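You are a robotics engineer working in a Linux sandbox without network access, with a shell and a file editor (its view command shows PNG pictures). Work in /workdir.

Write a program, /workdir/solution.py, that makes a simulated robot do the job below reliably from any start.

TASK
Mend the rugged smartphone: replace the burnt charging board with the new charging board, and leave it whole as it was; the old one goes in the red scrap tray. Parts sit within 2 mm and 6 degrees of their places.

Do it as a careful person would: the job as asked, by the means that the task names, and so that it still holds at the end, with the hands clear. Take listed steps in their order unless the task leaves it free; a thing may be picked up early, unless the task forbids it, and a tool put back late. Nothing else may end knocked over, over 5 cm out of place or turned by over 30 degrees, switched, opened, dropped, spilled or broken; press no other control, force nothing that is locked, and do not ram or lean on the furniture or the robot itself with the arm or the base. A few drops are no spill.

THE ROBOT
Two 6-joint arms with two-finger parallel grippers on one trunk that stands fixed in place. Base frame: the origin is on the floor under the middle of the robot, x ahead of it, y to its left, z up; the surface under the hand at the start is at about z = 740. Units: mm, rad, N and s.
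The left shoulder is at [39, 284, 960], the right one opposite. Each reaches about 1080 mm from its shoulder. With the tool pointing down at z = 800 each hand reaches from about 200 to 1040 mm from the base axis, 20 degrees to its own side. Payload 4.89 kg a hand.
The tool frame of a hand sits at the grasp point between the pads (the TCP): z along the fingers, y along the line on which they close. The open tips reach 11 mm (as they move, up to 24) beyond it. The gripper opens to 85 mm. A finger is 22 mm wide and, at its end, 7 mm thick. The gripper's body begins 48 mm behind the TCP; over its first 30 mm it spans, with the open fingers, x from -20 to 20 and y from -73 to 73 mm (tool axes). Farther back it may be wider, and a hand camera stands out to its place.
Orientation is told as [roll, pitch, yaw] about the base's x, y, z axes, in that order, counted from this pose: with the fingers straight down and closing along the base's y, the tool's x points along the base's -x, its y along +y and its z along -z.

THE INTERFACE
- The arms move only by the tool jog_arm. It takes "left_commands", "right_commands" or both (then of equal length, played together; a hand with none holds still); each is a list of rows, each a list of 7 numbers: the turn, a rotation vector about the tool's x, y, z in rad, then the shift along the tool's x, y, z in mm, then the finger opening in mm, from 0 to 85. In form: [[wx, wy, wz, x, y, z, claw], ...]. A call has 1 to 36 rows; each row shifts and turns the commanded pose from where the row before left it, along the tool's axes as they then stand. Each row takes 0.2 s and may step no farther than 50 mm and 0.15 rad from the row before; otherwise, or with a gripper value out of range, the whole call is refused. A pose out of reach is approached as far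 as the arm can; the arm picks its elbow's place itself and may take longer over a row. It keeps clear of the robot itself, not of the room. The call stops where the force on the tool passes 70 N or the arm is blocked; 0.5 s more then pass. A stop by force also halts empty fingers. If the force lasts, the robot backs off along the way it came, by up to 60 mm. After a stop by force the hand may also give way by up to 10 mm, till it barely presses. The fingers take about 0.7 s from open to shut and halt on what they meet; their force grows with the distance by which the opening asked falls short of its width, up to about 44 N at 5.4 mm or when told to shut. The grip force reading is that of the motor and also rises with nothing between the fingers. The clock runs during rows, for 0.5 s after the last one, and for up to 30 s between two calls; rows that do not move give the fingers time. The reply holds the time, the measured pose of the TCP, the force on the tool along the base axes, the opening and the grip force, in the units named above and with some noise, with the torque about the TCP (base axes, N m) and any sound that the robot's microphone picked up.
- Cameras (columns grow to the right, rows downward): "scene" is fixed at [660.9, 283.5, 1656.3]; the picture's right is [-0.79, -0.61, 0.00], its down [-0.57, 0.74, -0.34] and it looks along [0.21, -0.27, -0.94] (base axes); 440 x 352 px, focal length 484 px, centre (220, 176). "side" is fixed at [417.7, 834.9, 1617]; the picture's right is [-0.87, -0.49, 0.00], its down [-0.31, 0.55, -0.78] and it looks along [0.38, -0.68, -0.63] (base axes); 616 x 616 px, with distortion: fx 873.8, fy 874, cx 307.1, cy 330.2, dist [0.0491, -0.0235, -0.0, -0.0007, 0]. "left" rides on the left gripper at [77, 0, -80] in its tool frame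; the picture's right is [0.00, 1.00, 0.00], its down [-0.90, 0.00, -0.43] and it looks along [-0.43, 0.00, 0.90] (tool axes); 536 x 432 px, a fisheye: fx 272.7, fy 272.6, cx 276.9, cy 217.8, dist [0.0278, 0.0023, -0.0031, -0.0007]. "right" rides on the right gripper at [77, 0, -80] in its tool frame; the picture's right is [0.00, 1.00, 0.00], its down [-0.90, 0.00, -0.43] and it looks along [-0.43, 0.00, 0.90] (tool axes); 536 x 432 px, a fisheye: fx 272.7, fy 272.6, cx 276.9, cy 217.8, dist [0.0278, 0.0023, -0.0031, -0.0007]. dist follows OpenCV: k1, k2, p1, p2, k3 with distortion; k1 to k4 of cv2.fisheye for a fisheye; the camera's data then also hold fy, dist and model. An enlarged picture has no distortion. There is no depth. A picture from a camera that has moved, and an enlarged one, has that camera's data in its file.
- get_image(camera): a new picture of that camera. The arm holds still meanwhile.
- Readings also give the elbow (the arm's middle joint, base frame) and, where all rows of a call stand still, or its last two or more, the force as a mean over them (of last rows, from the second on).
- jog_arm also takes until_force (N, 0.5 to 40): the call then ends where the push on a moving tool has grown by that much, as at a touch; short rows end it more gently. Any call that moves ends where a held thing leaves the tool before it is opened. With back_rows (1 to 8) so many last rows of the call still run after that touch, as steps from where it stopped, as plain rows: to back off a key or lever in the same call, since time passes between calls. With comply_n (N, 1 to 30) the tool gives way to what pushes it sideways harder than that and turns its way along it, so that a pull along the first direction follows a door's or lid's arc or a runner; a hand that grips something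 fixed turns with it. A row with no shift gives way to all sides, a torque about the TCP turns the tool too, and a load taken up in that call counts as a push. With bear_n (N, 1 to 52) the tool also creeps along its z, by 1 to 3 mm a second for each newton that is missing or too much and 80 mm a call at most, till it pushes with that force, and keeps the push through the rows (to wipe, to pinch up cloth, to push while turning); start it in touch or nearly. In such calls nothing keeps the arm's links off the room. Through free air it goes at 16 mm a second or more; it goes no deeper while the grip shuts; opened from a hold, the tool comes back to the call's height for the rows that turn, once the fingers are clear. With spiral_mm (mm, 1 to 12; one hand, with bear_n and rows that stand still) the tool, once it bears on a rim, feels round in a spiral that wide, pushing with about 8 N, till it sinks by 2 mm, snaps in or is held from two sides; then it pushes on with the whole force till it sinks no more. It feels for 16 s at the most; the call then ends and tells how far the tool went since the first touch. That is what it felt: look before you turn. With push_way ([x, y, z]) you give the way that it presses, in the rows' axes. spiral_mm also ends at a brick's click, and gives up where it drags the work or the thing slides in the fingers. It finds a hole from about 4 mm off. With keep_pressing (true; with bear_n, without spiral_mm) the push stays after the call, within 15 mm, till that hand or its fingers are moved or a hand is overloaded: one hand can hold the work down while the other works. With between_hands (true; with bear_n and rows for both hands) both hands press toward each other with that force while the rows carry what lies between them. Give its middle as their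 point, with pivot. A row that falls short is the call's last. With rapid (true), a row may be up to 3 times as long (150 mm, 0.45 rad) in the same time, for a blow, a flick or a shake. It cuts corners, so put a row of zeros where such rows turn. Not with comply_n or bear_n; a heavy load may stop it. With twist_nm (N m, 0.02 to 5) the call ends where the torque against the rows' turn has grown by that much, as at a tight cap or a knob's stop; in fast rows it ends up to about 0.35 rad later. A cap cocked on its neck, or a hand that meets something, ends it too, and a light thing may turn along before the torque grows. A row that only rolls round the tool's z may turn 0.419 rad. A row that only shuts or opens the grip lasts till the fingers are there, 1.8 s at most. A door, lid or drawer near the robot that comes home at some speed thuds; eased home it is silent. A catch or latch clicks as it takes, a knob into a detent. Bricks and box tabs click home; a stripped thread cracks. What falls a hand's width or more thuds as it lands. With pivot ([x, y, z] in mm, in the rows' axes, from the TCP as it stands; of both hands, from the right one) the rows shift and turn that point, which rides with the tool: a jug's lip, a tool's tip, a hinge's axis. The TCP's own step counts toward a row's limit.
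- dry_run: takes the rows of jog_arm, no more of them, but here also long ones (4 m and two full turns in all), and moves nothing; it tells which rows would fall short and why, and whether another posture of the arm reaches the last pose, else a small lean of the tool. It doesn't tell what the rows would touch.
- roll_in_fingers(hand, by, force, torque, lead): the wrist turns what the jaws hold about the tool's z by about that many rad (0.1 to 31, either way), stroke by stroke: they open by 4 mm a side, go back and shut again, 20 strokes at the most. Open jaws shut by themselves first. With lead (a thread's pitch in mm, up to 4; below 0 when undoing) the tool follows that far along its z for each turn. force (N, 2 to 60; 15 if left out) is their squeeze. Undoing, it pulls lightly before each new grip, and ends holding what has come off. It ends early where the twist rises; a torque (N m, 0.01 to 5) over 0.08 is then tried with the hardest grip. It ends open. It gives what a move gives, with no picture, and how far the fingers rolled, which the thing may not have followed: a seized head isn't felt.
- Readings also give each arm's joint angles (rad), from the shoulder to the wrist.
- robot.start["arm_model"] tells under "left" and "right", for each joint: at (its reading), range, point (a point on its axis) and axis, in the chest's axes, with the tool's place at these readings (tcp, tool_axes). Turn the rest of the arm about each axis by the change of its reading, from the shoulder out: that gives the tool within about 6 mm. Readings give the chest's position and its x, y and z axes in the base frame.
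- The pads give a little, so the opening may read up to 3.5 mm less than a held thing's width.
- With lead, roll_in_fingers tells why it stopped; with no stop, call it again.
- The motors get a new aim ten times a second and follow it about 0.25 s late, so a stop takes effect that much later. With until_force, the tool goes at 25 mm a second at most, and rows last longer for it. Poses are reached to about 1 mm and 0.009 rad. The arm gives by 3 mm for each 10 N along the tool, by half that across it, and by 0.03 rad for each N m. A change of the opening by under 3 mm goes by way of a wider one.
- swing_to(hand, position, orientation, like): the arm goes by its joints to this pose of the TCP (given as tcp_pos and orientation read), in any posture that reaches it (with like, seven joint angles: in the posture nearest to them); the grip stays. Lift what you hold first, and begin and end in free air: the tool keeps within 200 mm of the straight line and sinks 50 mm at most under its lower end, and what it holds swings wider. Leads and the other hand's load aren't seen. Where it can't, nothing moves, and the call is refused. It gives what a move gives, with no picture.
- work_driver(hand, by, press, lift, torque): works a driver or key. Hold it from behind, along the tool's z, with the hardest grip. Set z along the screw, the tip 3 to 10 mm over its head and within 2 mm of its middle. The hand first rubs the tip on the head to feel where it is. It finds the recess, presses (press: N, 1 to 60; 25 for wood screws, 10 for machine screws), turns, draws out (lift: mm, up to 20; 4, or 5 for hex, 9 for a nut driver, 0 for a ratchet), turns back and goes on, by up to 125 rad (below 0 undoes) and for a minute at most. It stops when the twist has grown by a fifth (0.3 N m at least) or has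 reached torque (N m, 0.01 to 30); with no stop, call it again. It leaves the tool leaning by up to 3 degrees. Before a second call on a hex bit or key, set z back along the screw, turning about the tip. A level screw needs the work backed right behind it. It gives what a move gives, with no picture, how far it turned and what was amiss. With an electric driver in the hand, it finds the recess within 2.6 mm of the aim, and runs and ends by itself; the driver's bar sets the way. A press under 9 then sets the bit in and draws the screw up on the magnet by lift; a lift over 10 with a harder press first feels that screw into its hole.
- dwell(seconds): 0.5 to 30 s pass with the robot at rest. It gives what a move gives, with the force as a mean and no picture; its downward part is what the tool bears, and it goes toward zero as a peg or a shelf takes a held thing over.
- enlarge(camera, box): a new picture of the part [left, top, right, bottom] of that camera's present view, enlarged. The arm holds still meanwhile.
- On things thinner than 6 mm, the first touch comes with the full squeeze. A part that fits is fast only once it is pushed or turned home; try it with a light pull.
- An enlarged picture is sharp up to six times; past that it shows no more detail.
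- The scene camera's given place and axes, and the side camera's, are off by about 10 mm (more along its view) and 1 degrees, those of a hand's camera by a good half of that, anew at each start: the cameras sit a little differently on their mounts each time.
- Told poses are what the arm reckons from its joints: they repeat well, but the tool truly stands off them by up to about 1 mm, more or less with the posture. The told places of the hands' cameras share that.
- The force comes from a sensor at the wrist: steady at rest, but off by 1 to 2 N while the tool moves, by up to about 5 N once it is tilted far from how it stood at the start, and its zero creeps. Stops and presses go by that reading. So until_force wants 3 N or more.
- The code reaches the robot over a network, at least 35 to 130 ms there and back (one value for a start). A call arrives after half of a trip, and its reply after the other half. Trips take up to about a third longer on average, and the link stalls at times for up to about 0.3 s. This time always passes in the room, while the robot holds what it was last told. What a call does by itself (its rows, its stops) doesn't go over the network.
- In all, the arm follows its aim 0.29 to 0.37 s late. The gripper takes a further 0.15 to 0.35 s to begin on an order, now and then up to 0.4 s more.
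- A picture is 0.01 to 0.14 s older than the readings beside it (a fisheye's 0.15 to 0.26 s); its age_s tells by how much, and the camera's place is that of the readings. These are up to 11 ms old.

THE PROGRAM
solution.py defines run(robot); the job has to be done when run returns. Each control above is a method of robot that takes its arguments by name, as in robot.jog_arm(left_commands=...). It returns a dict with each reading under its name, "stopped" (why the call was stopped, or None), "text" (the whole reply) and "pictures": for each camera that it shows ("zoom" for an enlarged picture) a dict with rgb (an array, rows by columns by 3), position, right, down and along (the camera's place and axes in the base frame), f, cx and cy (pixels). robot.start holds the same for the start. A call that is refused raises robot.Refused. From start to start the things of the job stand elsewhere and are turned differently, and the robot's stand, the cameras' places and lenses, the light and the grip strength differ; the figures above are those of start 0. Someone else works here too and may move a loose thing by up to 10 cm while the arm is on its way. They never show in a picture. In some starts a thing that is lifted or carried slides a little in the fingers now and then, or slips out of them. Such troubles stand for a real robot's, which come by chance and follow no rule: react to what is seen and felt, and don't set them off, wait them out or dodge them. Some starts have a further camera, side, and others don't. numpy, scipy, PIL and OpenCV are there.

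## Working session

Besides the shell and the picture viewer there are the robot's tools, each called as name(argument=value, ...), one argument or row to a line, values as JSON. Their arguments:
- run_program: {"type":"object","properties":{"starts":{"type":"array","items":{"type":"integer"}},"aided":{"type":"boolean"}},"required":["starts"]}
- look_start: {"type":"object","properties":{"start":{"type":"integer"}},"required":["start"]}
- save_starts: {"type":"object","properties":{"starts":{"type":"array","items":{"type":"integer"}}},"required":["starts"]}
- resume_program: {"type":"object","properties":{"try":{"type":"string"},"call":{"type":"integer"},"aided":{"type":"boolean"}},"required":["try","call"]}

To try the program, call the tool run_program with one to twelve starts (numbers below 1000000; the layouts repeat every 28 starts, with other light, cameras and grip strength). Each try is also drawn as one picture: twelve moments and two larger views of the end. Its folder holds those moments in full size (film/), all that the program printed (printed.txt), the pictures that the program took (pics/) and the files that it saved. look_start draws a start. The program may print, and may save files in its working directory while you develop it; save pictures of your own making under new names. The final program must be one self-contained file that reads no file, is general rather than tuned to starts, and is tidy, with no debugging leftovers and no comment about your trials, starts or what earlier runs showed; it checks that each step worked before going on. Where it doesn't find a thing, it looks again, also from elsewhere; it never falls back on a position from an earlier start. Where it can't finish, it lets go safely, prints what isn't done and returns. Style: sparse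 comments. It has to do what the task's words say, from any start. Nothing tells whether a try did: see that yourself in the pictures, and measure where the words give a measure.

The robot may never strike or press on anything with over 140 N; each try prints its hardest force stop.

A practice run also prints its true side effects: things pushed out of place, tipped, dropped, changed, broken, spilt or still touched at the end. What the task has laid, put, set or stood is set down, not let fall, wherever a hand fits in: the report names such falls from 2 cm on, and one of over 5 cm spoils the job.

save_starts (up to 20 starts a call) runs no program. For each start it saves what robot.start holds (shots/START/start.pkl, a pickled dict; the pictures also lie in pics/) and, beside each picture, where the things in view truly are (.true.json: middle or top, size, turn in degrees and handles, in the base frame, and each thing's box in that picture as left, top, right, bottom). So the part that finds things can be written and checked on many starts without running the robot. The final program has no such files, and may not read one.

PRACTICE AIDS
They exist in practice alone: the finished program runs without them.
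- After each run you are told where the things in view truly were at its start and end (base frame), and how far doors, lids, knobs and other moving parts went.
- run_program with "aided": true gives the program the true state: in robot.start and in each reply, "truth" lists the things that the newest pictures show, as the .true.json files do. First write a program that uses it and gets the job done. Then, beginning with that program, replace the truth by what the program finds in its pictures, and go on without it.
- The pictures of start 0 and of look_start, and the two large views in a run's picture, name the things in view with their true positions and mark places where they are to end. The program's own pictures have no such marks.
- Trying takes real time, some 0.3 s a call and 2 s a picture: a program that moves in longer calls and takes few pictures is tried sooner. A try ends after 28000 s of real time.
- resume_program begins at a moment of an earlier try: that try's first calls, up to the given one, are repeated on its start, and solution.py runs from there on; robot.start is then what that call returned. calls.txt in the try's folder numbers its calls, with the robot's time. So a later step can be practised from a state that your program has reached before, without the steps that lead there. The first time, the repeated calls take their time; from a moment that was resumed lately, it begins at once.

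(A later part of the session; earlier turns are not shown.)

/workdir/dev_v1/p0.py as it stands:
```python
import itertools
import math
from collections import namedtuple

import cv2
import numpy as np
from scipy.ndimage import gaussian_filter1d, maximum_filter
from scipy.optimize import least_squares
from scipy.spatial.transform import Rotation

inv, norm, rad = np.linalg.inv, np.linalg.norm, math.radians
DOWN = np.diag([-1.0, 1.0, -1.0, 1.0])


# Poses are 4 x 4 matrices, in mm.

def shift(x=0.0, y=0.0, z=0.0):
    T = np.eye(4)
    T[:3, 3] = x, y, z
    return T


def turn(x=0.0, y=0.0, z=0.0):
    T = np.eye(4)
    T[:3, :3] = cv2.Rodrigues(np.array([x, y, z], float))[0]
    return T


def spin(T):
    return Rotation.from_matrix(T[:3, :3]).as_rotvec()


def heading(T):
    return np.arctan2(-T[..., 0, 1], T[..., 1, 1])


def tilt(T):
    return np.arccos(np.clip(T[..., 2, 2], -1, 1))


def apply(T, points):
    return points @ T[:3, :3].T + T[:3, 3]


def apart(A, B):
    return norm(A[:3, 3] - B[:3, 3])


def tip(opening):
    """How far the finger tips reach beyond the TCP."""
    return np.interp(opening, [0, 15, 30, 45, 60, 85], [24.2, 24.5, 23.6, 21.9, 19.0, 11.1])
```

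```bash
                amiss = 0
            return found._replace(score=found.score - 6 * np.clip(amiss - 1.5, 0, 5) - 2 * tilt(found.pose))

        centre = shift(z=thing.model[-1].points[:, 2].mean())
        starts = [pose @ centre @ R @ inv(centre) for pose in poses for R in self.attitudes(thing)]
        fits = sorted((rated(T, (3, 3, 4, 0.2, 0.2, 0.2), 5) for T in starts), key=lambda f: -f.score)
        return max((rated(f.pose, (2, 2, 2, 0.15, 0.15, 0.15), 3) for f in fits[:5]), key=lambda f: f.score)

    def recognise(self, thing, views, pose):
        heights = [self.table] if thing.loose else np.arange(max(self.table, pose[2, 3] - 15), pose[2, 3] + 16, 3)
        return self.identify(thing, views, self.guesses(thing, views, pose[:2, 3], 18, heights, 2) + [pose])

    def examine(self, thing, pose):
        """Looks at a place from several sides. Returns the fit if the thing is there, in any attitude."""
        views = []
        for yaw in (0,) if thing.loose else sorted((-1.5, 0, 1.5), key=lambda a: -a * heading(self.hand.pose)):
            self.above(pose[:3, 3], pose[2, 3] - self.table + 65 + 0.7 * thing.radius, yaw, 20)
            views.append(self.portrait(thing, pose, 55))
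        found = self.recognise(thing, views, pose)
        if found.share < thing.need or found.score < 12 * (not thing.loose) or self.rival(thing, found.pose):
            return None
        thing.pose = thing.twin(found.pose, np.eye(4) if thing.pose is None else thing.pose)
        return found._replace(pose=thing.pose)

    def find(self, thing, near):
        """Searches the bench field by field, from this place outward. A doubtful find waits for further looks."""
        span, middle = 90 + 0.6 * thing.radius * thing.loose, self.phone.pose[:2, 3] - [40, 0]
        fields = [near[:2] + 1.6 * span * np.array(k) for k in product(range(-3, 4), range(-5, 6)) if any(k)]
        fields = sorted((f for f in fields if np.all(np.abs(f - middle) < [240, 400])), key=lambda f: norm(f - near[:2]))
        heights = self.table + np.arange(0, 1 if thing.loose else 40, 6)
        before, tried, doubtful = thing.pose, [], []
        for k, (field, yaw) in enumerate([(near[:2], a) for a in (0, -1.5, 1.5)] + [(f, 0) for f in fields]):
            views = []
            for y in (-45, 45):
                self.above(field, 170, yaw, 25, y)
                views.append(self.picture(np.r_[field, self.table + 15], 2 * (span + thing.radius)))
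            fits = [self.identify(thing, views, [pose]) for pose in self.guesses(thing, views, field, span, heights, 6)]
            fits = [f for f in fits if f.share > 0.75 * thing.need and f.score > -10 and not self.rival(thing, f.pose)]
            fits = [f for f in fits if all(apart(f.pose, T) > 6 for T in tried)]
            for guess in sorted(fits, key=lambda f: -f.score)[:2]:
                tried.append(guess.pose)
                found = self.examine(thing, guess.pose)
                if found and found.share > min(0.8, thing.need + 0.2):
                    return
                doubtful += [found] if found else []
                thing.pose = before
            if doubtful and k >= 2:
                thing.pose = max(doubtful, key=lambda f: f.score).pose
                return
        raise Stuck(f'the {thing.name} was not found')

    def free_spots(self, part, near):
        """Places on the bare mat with room for the part and the fingers, the nearest first."""
        if self.hand.holds is None:
            self.above(near, 190, 0, -10)
        else:
            self.hand.rise(0, rest=3)
        pitch = 3
        points = lattice(np.array(near[:2]) - 260, (174, 174), pitch, self.table)
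        bare = np.nan_to_num(plan_view([self.picture()], mat, points)) > 0.5
        bare = cv2.morphologyEx(np.uint8(bare), cv2.MORPH_CLOSE, np.ones((2, 2), np.uint8))
        bare[self.relief(part, 2)(points) > self.table + 1] = 0
        room = pitch * cv2.distanceTransform(np.pad(bare, 1), cv2.DIST_L2, 5)[1:-1, 1:-1]
        cost = norm(points[..., :2] - near[:2], axis=-1) + 6 * np.maximum(part.radius + 28 - room, 0)
        roomy, spots = room > max(part.radius + 6, 24), []
        for x, y, z in points[roomy][np.argsort(cost[roomy])]:
            if all(apart(shift(x, y), T) > 50 for T in spots) and self.hand.reaches(shift(x + 25, y, z + 60) @ DOWN):
                spots.append(shift(x, y))
                if len(spots) == 3:
                    break
        return spots


class Repair(Bench):
    def mat_place(self, part, near, leans=(0,)):
        ways = []
        for k, spot in enumerate(self.free_spots(part, near)):
            for lean, side, yaw in product(leans, range(4), np.radians(np.arange(-135, 181, 45))):
                R = turn(z=yaw) @ turn(*rad(lean) * turn(z=side * math.pi / 2)[:3, 0])
                askew = abs(heading(part.twin(R, np.eye(4)) if part in self.guards else R))
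                if lean or not side:
                    cost = 0.15 * k + (lean / 60 if lean else 0.2 * askew)
                    ways.append((cost, spot @ shift(z=-apply(R, part.points)[:, 2].min()) @ R))
        return Place(self.ground, np.eye(4), (math.inf, math.inf, 2, 0.1, math.inf), ways)

    def judge(self, part, leeway):
        """A function that rates tool poses by the reach, the lean and the room that the gripper has at them."""
        tight, wide = self.relief(part, 0.5), self.relief(part, 2)

        def rating(T, widths):
            lean, yaw, value = tilt(T @ DOWN), np.abs(heading(T)), np.full(len(T), -np.inf)
            i = np.flatnonzero((lean < rad(60)) & (yaw < 2.1) & (np.abs(T[:, 2, 1]) < 0.6))
            i = i[self.hand.reaches(T[i]) & self.hand.reaches(shift(z=45) @ T[i])]
            for j in np.array_split(i, len(i) // 4000 + 1):
                points = gripper(widths[j]) @ T[j, :3, :3].transpose(0, 2, 1) + T[j, None, :3, 3]
                room = [(points[..., 2] - under(points)).min(1) for under in (tight, wide)]
                ample = 0 if leeway else 0.15 * np.clip(room[0], 0, 1) + 0.2 * (room[1] > 0)
                value[j] = np.where(room[0] > -leeway, ample, -np.inf)
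            return value - 0.15 * yaw - 0.5 * lean ** 2 - 0.6 * np.maximum(-T[:, 0, 2], 0) ** 2
        return rating

    def choose(self, part, grasps, places, picking=True, leeway=0.0):
        """The best grasp with a way to set the part down, such that the gripper has room at both ends."""
        if not grasps:
            return None
        rating = self.judge(part, leeway)
        G, widths, worth = (np.array(column) for column in zip(*grasps))
        worth = worth + (rating(part.pose @ G, widths) if picking else 0)
        k, best = np.flatnonzero(worth > -np.inf), (-np.inf, None)
        ways = [(cost + extra, place, way) for extra, place in places for cost, way in place.ways]
        for cost, place, way in sorted(ways, key=lambda w: w[0]):
            k = k[worth[k] + 0.35 - cost > best[0]]
            if len(k):
                value = worth[k] + rating(place.base.pose @ place.pose @ way @ G[k], widths[k]) - cost
                if value.max() > best[0]:
                    best = value.max(), (grasps[k[value.argmax()]], place, way)
        return best[1]

    def plan(self, part, place, failed):
        """The usual grasp if that will do; else any grasp that brings the part to a better place or attitude."""
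        if tilt(part.pose) < 0.15 and len(failed) < 2:
            plan = self.choose(part, part.grasps, [(0, place)], leeway=1.5)
            if plan:
                return plan
        grasps = [g._replace(worth=g.worth - 0.4 * sum(np.sum(g.pose[:3, :3] * f[:3, :3]) > 2.8 for f in failed))
                  for g in part.any_grasps() if part.pose[2] @ g.pose[:, 2] < -0.5]
        places = [(0.4, self.mat_place(part, part.pose[:3, 3], (0, 51, 75, 90, 110)))]
        places += [(0, part.spare)] if part.spare else []
        return self.choose(part, grasps, places) or self.choose(part, grasps, places, leeway=2)

    def hover(self, part, T, width, up=np.array([0, 0, 1.0])):
        """The lowest pose over T from which the gripper can step aside without touching."""
        under, points = self.relief(part, 3), apply(T, gripper(np.array([width]))[0])
        clear = (h for h in range(12, 60, 3) if np.all(points[:, 2] + h * up[2] > under(points + h * up) - 0.5))
        return shift(*next(clear, 60) * up) @ T

    def pick(self, part, grasp):
        """Returns the grasp as it came to be, or None."""
        hand, T = self.hand, part.pose @ grasp.pose
        up = np.array([0, 0, 1]) - T[:3, 1] * T[2, 1]
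        over = self.hover(part, T, grasp.width, up / norm(up))
        self.travel(over, claw=grasp.width + PLAY)
        hand.centre(over)
        hand.move(shift(*up / up[2] * (T[2, 3] - hand.pose[2, 3])) @ hand.aim, step=2, until_force=3)
        if hand.pose[2, 3] - T[2, 3] < 3:
            hand.grip(0)
            if abs(hand.opening - grasp.width) < 2:
                # The fingers centre and square the part; only what is off in their plane remains.
                off = inv(grasp.pose) @ inv(part.pose) @ hand.pose
                grasp = grasp._replace(pose=grasp.pose @ shift(off[0, 3], 0, off[2, 3]) @ turn(y=spin(off)[1]))
                hand.holds, self.load = hand.opening, apply(inv(grasp.pose), part.points)
                part.latched = False
                hand.move(shift(*6 * up) @ hand.aim, step=1.5)
                return grasp
            hand.grip(max(hand.opening, grasp.width) + PLAY)
        hand.move(over, step=5)
        return None

    def in_hand(self, part, grasp):
        """The grasp as the camera shows it, for the part may have slid."""
        tool = self.hand.pose
        pose, level = tool @ inv(grasp.pose), turn(z=heading(tool))
        views = [self.portrait(part, pose)]
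        best = firm = fit(part.model, views, pose, (0.2, 0.4, 0.2, 0, 0.003, 0.01), 2, level)
        for freedom, reach in (((0.1, 0.4, 2.5, 0.005, 0.02, 0.01), 5), ((2, 0.5, 4, 0.005, 0.2, 0.01), 8)):
            found = fit(part.model, views, pose, freedom, reach, level)
            if found.share > max(best.share + 0.17, 0.55):
                best = found
        if best is firm:
            return grasp._replace(pose=grasp.pose @ shift(y=tool[:, 1] @ (pose - firm.pose)[:, 3]))
        return grasp._replace(pose=inv(best.pose) @ tool)

    def deliver(self, part, grasp, place, way):
        hand, base, tight = self.hand, place.base, place.slack[0] < 5
        for _ in range(3):
            self.travel(base.pose @ place.pose @ way @ grasp.pose, True, rest=3)
            if self.stays(base):
                break
            plan = self.choose(part, [grasp], [(0, place)], False, 1.5)
            if plan is None:
                raise Upset
            way = plan[2]
        else:
            self.travel(base.pose @ place.pose @ way @ grasp.pose, True, rest=3)
        goal = base.pose @ place.pose @ way
        for dx in (0, 0, 0.6, -0.6, 0):
            grasp = self.in_hand(part, grasp)
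            T = shift(dx) @ goal @ grasp.pose
            over = self.hover(part, T, grasp.width)
            hand.move(over, step=10)
            hand.centre(over)
            hand.sound = ''
            touched = hand.feel(T[2, 3]) or hand.feel(T[2, 3] - 7)
            if hand.sound == 'snap' or (touched and hand.pose[2, 3] < T[2, 3] + 1.1) or not tight:
                break
            hand.move(over, step=4, rest=3)
        else:
            hand.feel(T[2, 3])
        self.let_go(grasp.width)
        part.pose, part.latched = goal, hand.sound == 'snap'

    def let_go(self, width):
        self.hand.grip(width + PLAY)
        self.load = np.zeros((0, 3))
        self.hand.rise(14, step=5)

    def set_aside(self, part):
        """Puts down whatever is left in the fingers, on the bare mat if it can."""
        hand = self.hand
        hand.holds = None
        if hand.claw == 0 and hand.opening > 2:
            hand.holds = hand.opening
            with suppress(Upset):
                hand.rise(max(0, self.table + 75 - hand.pose[2, 3]), step=10)
                for spot in self.free_spots(part, hand.pose[:3, 3])[:1]:
                    self.travel(shift(*(spot - hand.pose)[:2, 3]) @ hand.aim, True)
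                hand.feel(self.table + 20)
            self.let_go(hand.opening)
        self.load = np.zeros((0, 3))

    def touch(self, part, point, force):
        """Sets the edge of the shut tips on this point of the part."""
        poses = np.array([shift(*point) @ turn(z=rad(yaw)) @ shift(y=y) @ usual(0, 0, lean, 0).pose
                          for y, yaw, lean in product((0, -5, 5), range(-120, 121, 30), (0.3, 0.55))])
        offset = np.repeat([0, 0.3, 0.3], len(poses) // 3)
        for leeway in (0, 2, 4):
            value = self.judge(part, leeway)(poses, np.zeros(len(poses))) - offset
            if value.max() > -np.inf:
                T = poses[value.argmax()]
                self.travel(self.hover(part, T, 0.0), claw=0, rest=2)
                self.hand.sound = ''
                return self.hand.feel(T[2, 3], force)
        raise Stuck(f'the fingers cannot get at the {part.name}')

    def press(self, part):
        top = max(box.top for box in part.boxes if not box.x)
        self.touch(part, apply(part.pose, np.array([0, 0, top])), 5)
        self.hand.rise(12, step=4)
        part.latched = self.hand.sound == 'snap'

    def nudge(self, part, attempt):
        """Drags a part that the fingers cannot get around toward the open, under a light touch."""
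        points, under = apply(part.pose, part.points), self.relief(part, 5)
        ways = sorted((turn(z=rad(a))[:3, 0] for a in range(0, 360, 45)),
                      key=lambda w: sum(np.maximum(under(points + d * w) - points[:, 2], 0).sum() for d in (5, 10, 15)))
        if self.touch(part, points[points[:, 2] > points[:, 2].max() - 1].mean(0), 3):
            self.hand.rise(-0.8)
            self.hand.move(shift(*14 * ways[attempt % 3]) @ self.hand.aim, step=2, until_force=5)
        self.hand.rise(14, step=5)

    def lies(self, part, place, ease=1.0):
        goal = place.base.pose @ place.pose
        off = inv(goal) @ part.twin(part.pose, goal)
        return np.all(np.abs([*off[:3, 3], tilt(off), heading(off)]) < ease * np.array(place.slack))

    def settled(self, part, place, attempt):
        """Whether the part is in its place, and fast there if it has a latch."""
        if place is not part.seat:
            return self.lies(part, place)
        if part.latches and not part.latched and attempt < 8:
            return False
        return self.lies(part, place, 1.7 if part.latched else min(1.7, 0.85 + 0.15 * attempt))

    def locate(self, part, T=None):
        """Looks for the part from over the tool pose T, then from all sides, then elsewhere.

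        Returns whether it was seen from all sides."""
        if T is not None and tilt(part.pose) < 0.15:
            self.go_see(shift(z=48) @ T, part.pose[:3, 3], self.hand.claw if self.hand.claw > 10 else 40)
            if self.glance(part):
                return False
        found = self.examine(part, part.pose)
        if not found or found.share < 0.75:
            self.find(part, part.pose[:3, 3])
        return True

    def bring(self, part, place):
        """Takes the part to the place, as often as it takes until the pictures show it there."""
        hand, failed, presses = self.hand, [], 0
        plan = self.choose(part, part.grasps, [(0, place)], leeway=1.5)
        sure = self.locate(part, plan and part.pose @ plan[0].pose)
        if part.seat is None:
            ways = [(0.6 * bool(k), T) for k, T in enumerate(part.twins)]
            part.seat = Place(self.phone, inv(self.phone.pose) @ part.pose, (1, 1, 0.9, 0.05, 0.06), ways)
        if part is self.board and abs(part.pose[2, 3] - self.table - 11) < 2:
            self.stand.pose = part.pose @ shift(z=-11)
        for attempt in range(24):
            if place is not part.seat and self.lies(part, place):
                self.stays(place.base)
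            if self.settled(part, place, attempt):
                return
            nearly, source = place is part.seat and self.lies(part, place, 3), part.pose[:3, 3]
            try:
                if nearly and not sure:
                    sure = self.locate(part)
                elif nearly and presses < 2 - part.latches:
                    presses += 1
                    self.press(part)
                    sure = self.locate(part)
                elif len(failed) > 2 or not (plan := self.plan(part, place, failed)):
                    self.nudge(part, attempt)
                    failed, sure = [], self.locate(part)
                else:
                    failed.append(plan[0].pose)
                    grasp = self.pick(part, plan[0])
                    if grasp:
                        failed, presses = [], 0
                        self.deliver(part, grasp, *plan[1:])
                    sure = self.locate(part, shift(z=-14) @ hand.pose if grasp else None)
            except Upset:
                self.set_aside(part)
                back = source - hand.pose[:3, 3]
                self.find(part, hand.pose[:3, 3] + back * min(1, 50 / (norm(back) + 1)))
                sure = True
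        raise Stuck(f'the {part.name} would not stay in its place')

    def prepare(self):
        Hand(self.robot, 'right').move(shift(450, -450, 1100) @ DOWN)
        self.find_phone()
        self.survey()
        self.stand.pose = self.board.pose @ shift(z=-11)
        self.assign()

    def assign(self):
        """Where the parts go when they are out of the phone."""
        yaws = [(0, turn(z=rad(a))) for a in range(0, 360, 10)]
        for guard, y in zip(self.guards, HOLES):
            guard.spare = Place(self.block, shift(0, y, 10), (3, 3, 2.5, 0.15, math.inf), yaws)
        self.cover.spare = Place(self.rest, shift(z=11), (20, 25, 2, 0.1, math.inf), [(0, T) for T in self.rest.twins])
        ways = [(0.6 * a + 0.01 * abs(x), shift(x, 0, 11 * math.sin(a) + z) @ T @ turn(y=-a) @ turn(x=flip))
                for a, x, (_, T) in product((0, 0.1, 0.2, 0.3, 0.4), (0, -15, 15), yaws)
                for flip, z in ((0, 0), (math.pi, 3.5))]
        self.burnt.spare = Place(self.tray, shift(z=4), (46, 34, 14, math.inf, math.inf), ways)

    def take_out(self, part):
        self.bring(part, part.spare or self.mat_place(part, self.phone.pose[:3, 3]))

    def put_in(self, part):
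        part.seat = part.seat or self.burnt.seat
        self.bring(part, part.seat)


def run(robot):
    job = Repair(robot)
    steps = [('take out', job.take_out, part) for part in job.stack]
    steps += [('put in', job.put_in, part) for part in [job.board, *job.stack[-2::-1]]]
    try:
        job.prepare()
        while steps:
            _, action, part = steps[0]
            action(part)
            steps.pop(0)
        print('Done: the new charging board is in, the phone is closed and the burnt board is in the scrap tray.')
    except (Stuck, Upset, robot.Refused) as trouble:
        job.set_aside(steps[0][2])
        print(f'Stopped: {str(trouble) or "the arm did not get where it had to"}.')
        print('Not done:', ', '.join(f'{verb} the {part.name}' for verb, _, part in steps) + '.')
    job.hand.rise(max(0, job.table + 180 - job.hand.pose[2, 3]), claw=85)
E
python3 - <<'E'
p0=open('dev/p0.py').read()
p0=p0.replace("import itertools\nimport math\nfrom collections import namedtuple\n","import math\nfrom collections import namedtuple\nfrom contextlib import suppress\nfrom itertools import islice, product\n")
open('dev/p0.py','w').write(p0)
p1=open('dev/p1.py').read()
p1=p1.replace("itertools.product","product")
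old=p1[p1.index("def plan_view"):p1.index("def calibrate")]
p1=p1.replace(old,'''def lattice(corner, size, pitch, z):
    return np.dstack([corner + pitch * np.indices(size).transpose(1, 2, 0), np.full(size, z)])


def plan_view(views, cue, points):
    """The cue at these points, as a mean over the views; NaN where nothing shows."""
    seen = [view.shows(points) for view in views]
    with np.errstate(invalid='ignore'):
        return sum(cue(view.sample(view.project(points))) * s for view, s in zip(views, seen)) / sum(seen)


def search(model, views, middle, span, heights, period, under=None):
    """Likely level poses of the model within span of the middle and above what lies under it, the best first."""
    radius = max(norm(body.points[:, :2], axis=1).max() for body in model)
    slack = [min(body.size / 4, radius / 10 + 1) for body in model]
    pitch = float(np.clip(0.8 * min(slack), 0.9, 4))
    pad = int((radius + max(slack)) / pitch) + 2
    inner = (2 * np.broadcast_to(span, 2) / pitch).astype(int) + 1
    corner = np.array(middle[:2]) - span
    level = np.mean([body.points[:, 2].mean() for body in model])
    floor = under(lattice(corner, inner, pitch, 0)) if under else 0
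    best, choice, options = np.full(inner, -9.0), np.zeros(inner, int), []
    for z in heights:
        field = lattice(corner - pad * pitch, inner + 2 * pad, pitch, z + level)
        maps = {cue: plan_view(views, cue, field).astype(np.float32) for cue in {body.cue for body in model}}
        for yaw in np.linspace(0, period, math.ceil(period * radius / 2 / pitch), endpoint=False):
            score, probes = np.zeros(inner, np.float32), 0
            for body, d in zip(model, slack):
                points = apply(turn(z=yaw), body.points)[:, :2]
                points, n = rim(points, points, 12 if body.size < 8 else 20)
                for a, b in zip(*((np.round((points + k * n) / pitch)).astype(int) + pad for k in (-d, d))):
                    a, b = (maps[body.cue][i:i + inner[0], j:j + inner[1]] for i, j in (a, b))
                    score += body.weight * np.fmin(np.fmax(a - b, -0.1), 0.7)
                    probes += body.weight
            score *= (floor < z + 4) / (0.7 * probes)
            choice[score > best] = len(options)
            best = np.maximum(best, score)
            options.append(shift(z=z) @ turn(z=yaw))
    peaks, poses = np.argwhere((best == maximum_filter(best, 3)) & (best > 0.2)), []
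    for peak in sorted(peaks, key=lambda p: -best[tuple(p)]):
        pose = shift(*(corner + peak * pitch)) @ options[choice[tuple(peak)]]
        if all(norm((pose - other)[:2, 3]) > 0.4 * radius for other in poses):
            poses.append(pose)
            yield pose, best[tuple(peak)]


''')
open('dev/p1.py','w').write(p1)
E
dev/mk.sh final; awk 'length>120{print FILENAME": "FNR": "length}' dev/p?.py; python3 --version; python3 -m pyflakes solution.py 2>&1 | head
```

```text
1127 solution.py
dev/p1.py: 105: 121
dev/p1.py: 114: 122
dev/p1.py: 201: 123
dev/p1.py: 279: 127
dev/p3.py: 237: 121
Python 3.13.15
python3.13: No module named pyflakes
```

```bash
cd /workdir && ls && ls dev && cat dev/mk.sh && cat dev/h.py && wc -l dev/p*.py
```

```text
__pycache__
dev
dev_v1
pics
runs
shots
solution.py
start0
tmp
a1.py
base.py
c1.py
c2.py
col.py
drops.sh
ds.py
dump.py
e1.py
e2.py
e3.py
ev.py
evf.py
h.py
kin.py
m.py
mk.sh
mkset.py
mont.py
odd.sh
p0.py
p1.py
p2.py
p3.py
show3.py
snd.py
t0.py
t1.py
t2.py
t3.py
t4.py
t5.py
t6.py
t7.py
t8.py
t9.py
u.py
v0.py
#!/bin/bash
# mk.sh final | mk.sh [MOST] [CHANCE dict] [SEED]
cd /workdir
{ cat dev/p0.py; cat dev/p1.py; echo; cat dev/p2.py; echo; cat dev/p3.py; } > tmp/plain.py
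if [ "$1" = final ]; then cp tmp/plain.py solution.py; else
{ cat tmp/plain.py; echo; echo "MOST, CHANCE, SEED = ${1:-0}, ${2:-{\}}, ${3:-0}"; cat dev/h.py; } > solution.py; fi
python3 -m py_compile solution.py && wc -l solution.py


# ---------------- development harness ----------------
import os, pickle, time, traceback, zlib
_run = run
np.set_printoptions(precision=2, suppress=True, linewidth=220)
NAMES = {'corner guard': 'corner guard', 'back cover': 'back cover', 'link cable': 'link cable', 'loudspeaker': 'loudspeaker',
         'burnt charging board': 'burnt charging board', 'new charging board': 'charging board', 'pin block': 'pin block',
         'cover rest': 'cover rest', 'scrap tray': 'red scrap tray', 'phone': 'rugged phone frame'}
S = dict(depth=0, t=0.0, truth=[], calls=0, log=[], tag='', drops=0, carries=0)
T0 = time.time()
NOTES = open('notes.txt', 'w')


def say(*a):
    print(f"{S['calls']:4d} {S['t']:6.1f} {time.time() - T0:4.0f} " + '  ' * S['depth'], *a, file=NOTES, flush=True)


def brief(v):
    if isinstance(v, Thing): return v.name
    if isinstance(v, Grasp): return f'G({brief(v.pose @ DOWN)} w{v.width:.0f} {v.worth:.2f})'
    if isinstance(v, Place): return f'P({v.base.name})'
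    if isinstance(v, Fit): return f'F({brief(v.pose)} sh{v.share:.2f} sc{v.score:.0f})'
    if isinstance(v, View): return 'V'
    if isinstance(v, np.ndarray) and v.shape == (4, 4):
        if v[2, 2] < -0.6 and False: v = v @ DOWN
        return '[%.1f %.1f %.1f|%.0f %.0f %.0f]' % (*v[:3, 3], *np.degrees(spin(v)))
    if isinstance(v, np.ndarray): return str(v.round(1).tolist())
    if isinstance(v, (list, tuple)): return '(' + ' '.join(brief(x) for x in v[:4]) + ('..' if len(v) > 4 else '') + ')'
    if isinstance(v, float): return f'{v:.2f}'
    return str(v)


def versus(thing, pose):
    name = NAMES.get(thing.name.rstrip(' 1234'))
    c = apply(pose, (thing.points.min(0) + thing.points.max(0)) / 2)
    cands = [t for t in S['truth'] if t['name'] == name]
    if not cands: return ''
    t = min(cands, key=lambda t: norm(np.subtract(t.get('centre', t.get('top'))[:2], c[:2])))
    e = c - t.get('centre', t.get('top'))
    if 'centre' not in t or name == 'rugged phone frame': e[2] = 0
    return f" {'!!' if norm(e) > 2 else ''}err {e.round(1).tolist()} true {t.get('centre', t.get('top'))} yaw {t['yaw'] + 90} tilt {t.get('tilt')} (mine {math.degrees(heading(pose)):.0f} {math.degrees(tilt(pose)):.0f})"


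class Proxy:
    def __init__(self, robot):
        self.robot, self.start, self.Refused = robot, robot.start, robot.Refused

    def __getattr__(self, name):
        def call(*a, **k):
            r = getattr(self.robot, name)(*a, **k)
            S['calls'] += 1
            S['t'], S['force'] = r.get('time_s', S['t']), r.get('left_force', S.get('force'))
            if name in ('get_image', 'enlarge'):
                S['truth'] = r.get('truth', [])
            heard = [l for l in r.get('text', '').split('\n') if l.startswith('heard')]
            if (r.get('stopped') and 'as much as was asked' not in r['stopped']) or heard:
                say('.', str(r.get('stopped')).split(': ')[-1][:60], heard or '', r['left_tcp_pos'], r['left_force'], r['left_opening'])
            return r
        return call


def traced(cls, name, quiet=False):
    f = getattr(cls, name)

    def g(self, *a, **k):
        if not quiet: say(f'> {name}', *map(brief, a))
        S['depth'] += 1
        t0 = time.process_time()
        old, S['tag'] = S['tag'], f'{name} {a[0].name}' if a and isinstance(a[0], Thing) else S['tag']
        try:
            r = f(self, *a, **k)
        except BaseException as e:
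            say('x', name, repr(e))
            raise
        finally:
            S['depth'] -= 1
            S['tag'] = old
        extra = ''
        if a and isinstance(a[0], Thing):
            if name in ('glance', 'examine', 'find', 'locate') and a[0].pose is not None: extra = brief(a[0].pose) + versus(a[0], a[0].pose)
            if name == 'in_hand': extra = 'moved ' + brief(a[1].pose @ inv(r.pose)) + versus(a[0], self.hand.pose @ inv(r.pose))
            if name == 'identify': extra = versus(a[0], r.pose)
        if name == 'gauge' and r: extra = f'table {self.table:.1f} mount {self.mount[:3, 3]} {np.degrees(spin(self.mount))} ' + brief(self.phone.pose) + versus(self.phone, self.phone.pose)
        dt = time.process_time() - t0
        say(f'< {name}', a[0].name if quiet and a and isinstance(a[0], Thing) else '', brief(r) if r is not None else '', extra, f'cpu {dt:.1f}' if dt > 1 else '')
        return r
    setattr(cls, name, g)


for _n in ('gauge', 'examine', 'find', 'bring', 'deliver', 'pick', 'press', 'set_aside'):
    if hasattr(Repair, _n): traced(Repair, _n)
for _n in ('glance', 'identify', 'in_hand', 'plan', 'free_spots'):
    if hasattr(Repair, _n): traced(Repair, _n, True)

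_fit = fit
def fit(model, views, pose, freedom, reach=4.0, axes=np.eye(4)):
    r = _fit(model, views, pose, freedom, reach, axes)
    if S['tag'].split(' ')[0] in ('glance', 'in_hand'): say('fit', brief(r))
    return r

_View = View.__init__
def _init(self, picture, tool, opening, mount):
    _View(self, picture, tool, opening, mount)
    pic = dict(picture); pic['rgb'] = cv2.imencode('.png', pic['rgb'])[1]
    S['log'].append(dict(tag=f"{S['calls']} {S['tag']}", pic=pic, T=tool.copy(), opening=opening, mount=mount.copy(), truth=S['truth'], poses={t.name: t.pose for t in S['job'].things} if 'job' in S else {}))
View.__init__ = _init

_centre, _feel = Hand.centre, Hand.feel
def centre(self, goal):
    if self.holds is not None and S['drops'] < MOST and S['rng'].random() < 0.15 * CHANCE.get(S['tag'][8:].rstrip(' 1234'), 0):
        S['drops'] += 1
        say('#### DROP at hover')
        self.grip(self.holds + 12); self.grip(0)
        raise Upset
    _centre(self, goal)
    S['goal'], S['f0'], S['off0'] = goal, np.array(S['force']), (self.pose - goal)[:2, 3]
def feel(self, z, force=3):
    r = _feel(self, z, force)
    if S['tag'].startswith('deliver') and 'goal' in S:
        say('feel', S['tag'][8:], r, self.sound, 'dz %.1f' % (self.pose[2, 3] - z), 'before', S['off0'], 'after', (self.pose - S['goal'])[:2, 3], 'df', np.array(S['force']) - S['f0'])
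    return r
Hand.centre, Hand.feel = centre, feel

_travel = Repair.travel
def _drop(self, goal, stay_up=False, **options):
    hand = self.hand
    if hand.holds is not None and S['tag'].startswith('deliver'):
        S['carries'] += 1
        name = S['tag'][8:]
        if S['drops'] < MOST and S['rng'].random() < CHANCE.get(name.rstrip(' 1234'), 0):
            S['drops'] += 1
            real = hand.play
            def play(rows, **k):
                i = int(S['rng'].integers(0, max(1, len(rows) - 5)))
                say('#### DROP', name, 'row', i, 'of', len(rows))
                rows = rows[:i] + [r[:6] + [min(85.0, hand.holds + 12)] for r in rows[i:i + 5]]
                hand.holds = None
                real(rows)
                real([[0.0] * 7])
                raise Upset
            hand.play = play
            try:
                return _travel(self, goal, stay_up, **options)
            finally:
                del hand.play
    return _travel(self, goal, stay_up, **options)
Repair.travel = _drop


_steps = Repair.steps
def steps(self):
    S['job'] = self
    return _steps(self)
Repair.steps = steps


def run(robot):
    S['rng'] = np.random.default_rng(zlib.crc32(robot.start['pictures']['left']['rgb'].tobytes()) + SEED)
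    try:
        _run(Proxy(robot))
    except BaseException:
        say(traceback.format_exc())
        print(traceback.format_exc()[-700:])
    finally:
        print('calls', S['calls'], 't', S['t'], 'cpu', round(time.process_time()), 'drops', S['drops'])
        pickle.dump(dict(log=S['log']), open('data.pkl', 'wb'))
   54 dev/p0.py
  284 dev/p1.py
  221 dev/p2.py
  566 dev/p3.py
 1125 total
```

```bash
cd /workdir && cat dev/p0.py dev/p1.py
```

```text
import math
from collections import namedtuple
from contextlib import suppress
from itertools import islice, product

import cv2
import numpy as np
from scipy.ndimage import gaussian_filter1d, maximum_filter
from scipy.optimize import least_squares
from scipy.spatial.transform import Rotation

inv, norm, rad = np.linalg.inv, np.linalg.norm, math.radians
DOWN = np.diag([-1.0, 1.0, -1.0, 1.0])


# Poses are 4 x 4 matrices, in mm.

def shift(x=0.0, y=0.0, z=0.0):
    T = np.eye(4)
    T[:3, 3] = x, y, z
    return T


def turn(x=0.0, y=0.0, z=0.0):
    T = np.eye(4)
    T[:3, :3] = cv2.Rodrigues(np.array([x, y, z], float))[0]
    return T


def spin(T):
    return Rotation.from_matrix(T[:3, :3]).as_rotvec()


def heading(T):
    return np.arctan2(-T[..., 0, 1], T[..., 1, 1])


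def tilt(T):
    return np.arccos(np.clip(T[..., 2, 2], -1, 1))


def apply(T, points):
    return points @ T[:3, :3].T + T[:3, 3]


def apart(A, B):
    return norm(A[:3, 3] - B[:3, 3])


def tip(opening):
    """How far the finger tips reach beyond the TCP."""
    return np.interp(opening, [0, 15, 30, 45, 60, 85], [24.2, 24.5, 23.6, 21.9, 19.0, 11.1])


# Colour cues: each rises by about 1 across the edge of a surface of its colour.

def ramp(v, low, high):
    return np.clip((v - low) / (high - low), 0, 1)


def colour(hue, spread, saturation):
    def cue(rgb):
        h, s, v = np.moveaxis(cv2.cvtColor(rgb, cv2.COLOR_RGB2HSV), -1, 0)
        off = np.abs((h - hue + 180) % 360 - 180)
        return ramp(off, 1.6 * spread, spread) * ramp(s, *saturation) * ramp(v, 6, 16)
    return cue


def light(rgb):
    return np.log(rgb.mean(-1) + 4) * 1.4


def dark(rgb):
    return -light(rgb)


def black(rgb):
    return dark(rgb[..., 2:])


def pale(rgb):
    return 0.5 * light(rgb) - ramp(np.ptp(rgb, axis=-1) / (rgb.max(-1) + 10), 0.18, 0.45)


def against(cue):
    return lambda rgb: -cue(rgb)


def green(rgb):
    return 1.2 * ramp((rgb @ np.float32([-1, 2, -1])) / (rgb[..., 1] + 10), 0.08, 0.42)


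def blue(rgb):
    return 1.2 * ramp((rgb[..., 2] - rgb[..., 1]) / (rgb[..., 2] + 8), 0.12, 0.48)


orange, red = colour(26, 12, (0.27, 0.65)), colour(2, 9, (0.3, 0.6))
mat = colour(207, 12, (0.15, 0.25))

Solid = namedtuple('Solid', 'cue points size shaded flat weight', defaults=(False, 1))


def solid(cue, length, width, radius, z, top, x=0.0, y=0.0, shaded=False):
    """A rounded box from z to top. A shaded one has no clear foot."""
    a = np.radians(np.arange(4)[:, None] * 90 + np.linspace(0, 90, 6))
    sx, sy = np.array([[1, -1, -1, 1], [1, 1, -1, -1]])[..., None]
    ring = np.c_[(x + sx * (length / 2 - radius) + radius * np.cos(a)).ravel(),
                 (y + sy * (width / 2 - radius) + radius * np.sin(a)).ravel()]
    points = np.vstack([np.c_[ring, np.full(len(ring), h)] for h in sorted({z, top})])
    return Solid(cue, points, min(length, width), shaded)


def mark(cue, length, width, radius, z, x=0.0, y=0.0, height=0.0, weight=1):
    """A feature that shows from above only."""
    return solid(cue, length, width, radius, z, z + height, x, y)._replace(flat=True, weight=weight)


def rim(points, image, count):
    """Evenly spaced points on the outline of a convex body's image, with the outward normals there."""
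    a = cv2.convexHull(image.astype(np.float32), returnPoints=False)[:, 0]
    b = np.roll(a, -1)
    side = image[b] - image[a]
    ends = np.r_[0, np.cumsum(norm(points[b] - points[a], axis=1) * 1e-6 + norm(side, axis=1))]
    s = (np.arange(count) + 0.5) * ends[-1] / count
    k = np.searchsorted(ends, s) - 1
    t = ((s - ends[k]) / (ends[k + 1] - ends[k]))[:, None]
    n = side[k] @ [[0, -1], [1, 0]] / (norm(side[k], axis=1)[:, None] + 1e-9)
    n *= np.sign(((image[a[k]] - image.mean(0)) * n).sum(1))[:, None]
    return points[a[k]] * (1 - t) + points[b[k]] * t, n


class View:
    """A picture of a hand camera. mount takes the camera's told pose to its true one, in the tool frame."""

    def __init__(self, picture, tool, opening, mount):
        self.rgb = picture['rgb'].astype(np.float32)
        self.tool, self.opening = tool, opening
        u, _, vt = np.linalg.svd(np.array([picture['right'], picture['down'], picture['along']], float).T)
        self.told = shift(*picture['position'])
        self.told[:3, :3] = u @ vt
        self.correct(mount)
        self.f = np.array([picture['f'], picture.get('fy', picture['f'])])
        self.centre = np.array([picture['cx'], picture['cy']]) - 0.5
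        self.dist = picture['dist'] if picture.get('model') == 'fisheye' else None

    def correct(self, mount):
        self.pose = self.tool @ mount @ inv(self.tool) @ self.told

    def project(self, points):
        v = (points - self.pose[:3, 3]) @ self.pose[:3, :3]
        if self.dist is None:
            return self.centre + self.f * v[..., :2] / np.maximum(v[..., 2:], 1)
        r = norm(v[..., :2], axis=-1) + 1e-9
        a = np.arctan2(r, v[..., 2])
        return self.centre + self.f * v[..., :2] * (a * np.polyval([*self.dist[::-1], 1], a * a) / r)[..., None]

    def sample(self, uv):
        m = uv.reshape(-1, uv.shape[-2], 2).astype(np.float32)
        return cv2.remap(self.rgb, m, None, cv2.INTER_LINEAR, borderMode=cv2.BORDER_REPLICATE).reshape(*uv.shape[:-1], 3)

    def shows(self, points):
        """Which points are in the picture and not behind the gripper."""
        uv = self.project(points)
        seen = np.all((uv > 3) & (uv < np.array(self.rgb.shape[1::-1]) - 4), -1)
        eye = apply(inv(self.tool), self.pose[:3, 3])
        ray = apply(inv(self.tool), points) - eye + 1e-9
        gap, end = self.opening / 2, tip(self.opening)
        boxes = [((-11.3, gap - 0.6, end - 38), (11.3, gap + 8, end)), ((-8, gap + 6, end - 50), (8, gap + 17, end - 10)),
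                 ((-20, 0.7 * gap + 2, -48), (20, 73, end - 50)), ((-20, 0, -120), (20, 73, -48))]
        for box, side in product(boxes, (1, -1)):
            a, b = [(np.array(corner) * [1, side, 1] - eye) / ray for corner in box]
            seen &= np.minimum(a, b).max(-1) >= np.minimum(np.maximum(a, b).min(-1), 1)
        return seen


def outlines(view, model, pose):
    """For each body of the model: the points of its outline that should show, and their normals in the picture."""
    eye, hulls = apply(inv(pose), view.pose[:3, 3]), []
    for body in model[::-1]:
        if body.flat and eye[2] < 0.25 * norm(eye):
            continue
        image = view.project(apply(pose, body.points))
        count = body.weight * np.clip(norm(np.ptp(body.points, axis=0)) * 2, 16, 110)
        points, n = rim(body.points, image, int(count))
        seen = view.shows(apply(pose, points))
        if body.shaded and abs(eye[2]) > 0.4 * norm(eye):
            seen &= (points[:, 2] - body.points[:, 2].mean()) * eye[2] > 0
        for hull in hulls:
            seen &= [cv2.pointPolygonTest(hull, uv, True) < -2 for uv in view.project(apply(pose, points)).tolist()]
        hulls.append(cv2.convexHull(image.astype(np.float32)))
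        if seen.any():
            yield body.cue, points[seen], n[seen]


class Edge:
    """The picture across an outline, up to reach (mm) to either side of where the pose puts it."""

    def __init__(self, view, pose, cue, points, n, reach):
        self.view, self.points = view, points
        self.uv = view.project(apply(pose, points))
        scale = view.f[0] / max(30, (pose[:3, 3] - view.pose[:3, 3]) @ view.pose[:3, 2])
        unit = max(1.0, scale / 5)
        self.n, self.pitch = n / scale, unit / scale
        w = int(reach / self.pitch) + 5
        across = n[:, None, None] * np.arange(-w, w + 1)[:, None, None]
        along = (n @ [[0, 1], [-1, 0]])[:, None, None] * np.array([-1.5, -0.5, 0.5, 1.5])[:, None]
        self.rgb = view.sample(self.uv[:, None, None] + unit * (across + along)).mean(2)
        total, j = np.cumsum(np.pad(cue(self.rgb), ((0, 0), (1, 0))), 1), np.arange(4, 2 * w - 3)
        step = (total[:, j] - total[:, j - 3] - total[:, j + 4] + total[:, j + 1]) / 3
        self.step, self.middle = np.clip(step, 0, 0.6 + 0.1 * np.abs(step)), w - 4

    def travel(self, pose):
        return ((self.view.project(apply(pose, self.points)) - self.uv) * self.n).sum(1)

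    def support(self, offsets, blur):
        step = np.pad(gaussian_filter1d(self.step, blur / self.pitch, axis=1), ((0, 0), (1, 1)))
        index = np.clip(np.round(offsets / self.pitch).astype(int) + self.middle + 1, 0, step.shape[1] - 1)
        return step[np.arange(len(step)), index].sum(-1)

    def offsets(self):
        """How far out the edge runs at each point, in mm; NaN where none shows."""
        row, j = np.arange(len(self.step)), np.arange(self.rgb.shape[1]) - 4
        at = (self.step - 0.15 * (j[4:-4] / self.middle - 1) ** 2).argmax(1)
        contrast = self.rgb[row, at + 1] - self.rgb[row, at + 7]
        slope = -(gaussian_filter1d(self.rgb, 0.8, axis=1, order=1) * contrast[:, None]).sum(2)
        k = np.where(np.abs(j - at[:, None]) <= 2, slope, -1e9).argmax(1)
        left, peak, right = (slope[row, k + d] for d in (-1, 0, 1))
        fine = np.clip(0.5 * (right - left) / np.maximum(2 * peak - left - right, 1e-6), -0.7, 0.7)
        return np.where(self.step[row, at] > 0.28, (j[k] + fine - self.middle) * self.pitch, np.nan)


Fit = namedtuple('Fit', 'pose share score')


def fit(model, views, pose, freedom, reach=4.0, axes=np.eye(4)):
    """Lays the model's outlines on the pictures' edges and tells what share of them match.

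    freedom holds the expected errors of the pose along and about the given axes, in mm and rad."""
    def moved(x):
        d = axes[:3, :3] @ (x * freedom).reshape(2, 3).T
        return shift(*(pose[:3, 3] + d[:, 0])) @ turn(*d[:, 1]) @ shift(*-pose[:3, 3]) @ pose

    x, rng = np.zeros(6), np.random.default_rng(0)
    for span in (reach, reach / 2, 1.0, 0.8)[reach <= 2:]:
        T = moved(x)
        edges = [Edge(view, T, *line, span) for view in views for line in outlines(view, model, T)]
        if not edges:
            return Fit(pose, 0.0, -99.0)
        slopes = [np.stack([edge.travel(moved(x + 1e-3 * e)) * 1e3 for e in np.eye(6)]) for edge in edges]
        J, step = np.hstack(slopes).T, np.zeros(6)
        if span > 1:
            spread = inv(np.linalg.cholesky(J.T @ J / len(J) / (span / 2.5) ** 2 + np.eye(6) / 2))
            best = np.zeros((1, 6))
            for size in (1, 0.5, 0.25, 0.12):
                tries = np.vstack([best, np.repeat(best, 360 // len(best), 0) + size * rng.normal(size=(360, 6)) @ spread])
                worth = sum(edge.support(tries @ slope, size * span / 8) for edge, slope in zip(edges, slopes))
                best = tries[np.argsort(0.3 * ((x + tries) ** 2).sum(1) - worth)[:12]]
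            x = x + best[0]
            continue
        offsets = np.nan_to_num(np.concatenate([edge.offsets() for edge in edges]), nan=99)
        for width in np.geomspace(span, span / 2.5, 6):
            w = (1 + ((J @ step - offsets) / width) ** 2) ** -2 / 0.3 ** 2
            step = np.linalg.solve(J.T @ (J * w[:, None]) + np.eye(6), J.T @ (w * offsets) - x)
        x = x + step
    miss = np.abs(J @ step - offsets) / np.concatenate([[max(0.4, 1.3 * e.pitch)] * len(e.uv) for e in edges])
    count = max(len(miss), 20)
    return Fit(moved(x), np.sum(miss < 1) / count, np.sum(np.maximum(1 - miss ** 2, 0)) - 0.35 * count - 0.5 * x @ x)


def lattice(corner, size, pitch, z):
    return np.dstack([corner + pitch * np.indices(size).transpose(1, 2, 0), np.full(size, z)])


def plan_view(views, cue, points):
    """The cue at these points, as a mean over the views; NaN where nothing shows."""
    seen = [view.shows(points) for view in views]
    with np.errstate(invalid='ignore'):
        return sum(cue(view.sample(view.project(points))) * s for view, s in zip(views, seen)) / sum(seen)


def search(model, views, middle, span, heights, period, under=None):
    """Likely level poses of the model within span of the middle and above what lies under it, the best first."""
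    radius = max(norm(body.points[:, :2], axis=1).max() for body in model)
    slack = [min(body.size / 4, radius / 10 + 1) for body in model]
    pitch = float(np.clip(0.8 * min(slack), 0.9, 4))
    pad = int((radius + max(slack)) / pitch) + 2
    inner = (2 * np.broadcast_to(span, 2) / pitch).astype(int) + 1
    corner = np.array(middle[:2]) - span
    level = np.mean([body.points[:, 2].mean() for body in model])
    floor = under(lattice(corner, inner, pitch, 0)) if under else 0
    best, choice, options = np.full(inner, -9.0), np.zeros(inner, int), []
    for z in heights:
        field = lattice(corner - pad * pitch, inner + 2 * pad, pitch, z + level)
        maps = {cue: plan_view(views, cue, field).astype(np.float32) for cue in {body.cue for body in model}}
        for yaw in np.linspace(0, period, math.ceil(period * radius / 2 / pitch), endpoint=False):
            score, probes = np.zeros(inner, np.float32), 0
            for body, d in zip(model, slack):
                points = apply(turn(z=yaw), body.points)[:, :2]
                points, n = rim(points, points, 12 if body.size < 8 else 20)
                for a, b in zip(*((np.round((points + k * n) / pitch)).astype(int) + pad for k in (-d, d))):
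                    a, b = (maps[body.cue][i:i + inner[0], j:j + inner[1]] for i, j in (a, b))
                    score += body.weight * np.fmin(np.fmax(a - b, -0.1), 0.7)
                    probes += body.weight
            score *= (floor < z + 4) / (0.7 * probes)
            choice[score > best] = len(options)
            best = np.maximum(best, score)
            options.append(shift(z=z) @ turn(z=yaw))
    peaks, poses = np.argwhere((best == maximum_filter(best, 3)) & (best > 0.2)), []
    for peak in sorted(peaks, key=lambda p: -best[tuple(p)]):
        pose = shift(*(corner + peak * pitch)) @ options[choice[tuple(peak)]]
        if all(norm((pose - other)[:2, 3]) > 0.4 * radius for other in poses):
            poses.append(pose)
            yield pose, best[tuple(peak)]


def calibrate(views, model, apparent, pose):
    """The camera's mount and the model's level pose, from the poses at which it appears in the views."""
    sights = []
    for view, seen in zip(views, apparent):
        for body in model:
            own = fit([body], [view], seen, (2, 2, 0, 0, 0, 0), 2)
            if own.share > 0.5:
                centre = body.points.mean(0)
                sights.append((view, centre, view.project(apply(own.pose, centre))))

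    def unpack(x):
        return shift(*x[:3]) @ turn(*x[3:6]), shift(*x[6:8]) @ pose @ turn(z=x[8])

    def misses(x):
        mount, T = unpack(x)
        for view in views:
            view.correct(mount)
        return np.r_[np.ravel([view.project(apply(T, centre)) - uv for view, centre, uv in sights]), x[:3] / 30, x[3:6] / 0.05]

    x = least_squares(misses, np.zeros(9), x_scale=[1, 1, 1, 0.01, 0.01, 0.01, 1, 1, 0.01]).x
    return *unpack(x), np.sqrt(np.mean(misses(x) ** 2)) if len(sights) >= 11 else math.inf
```

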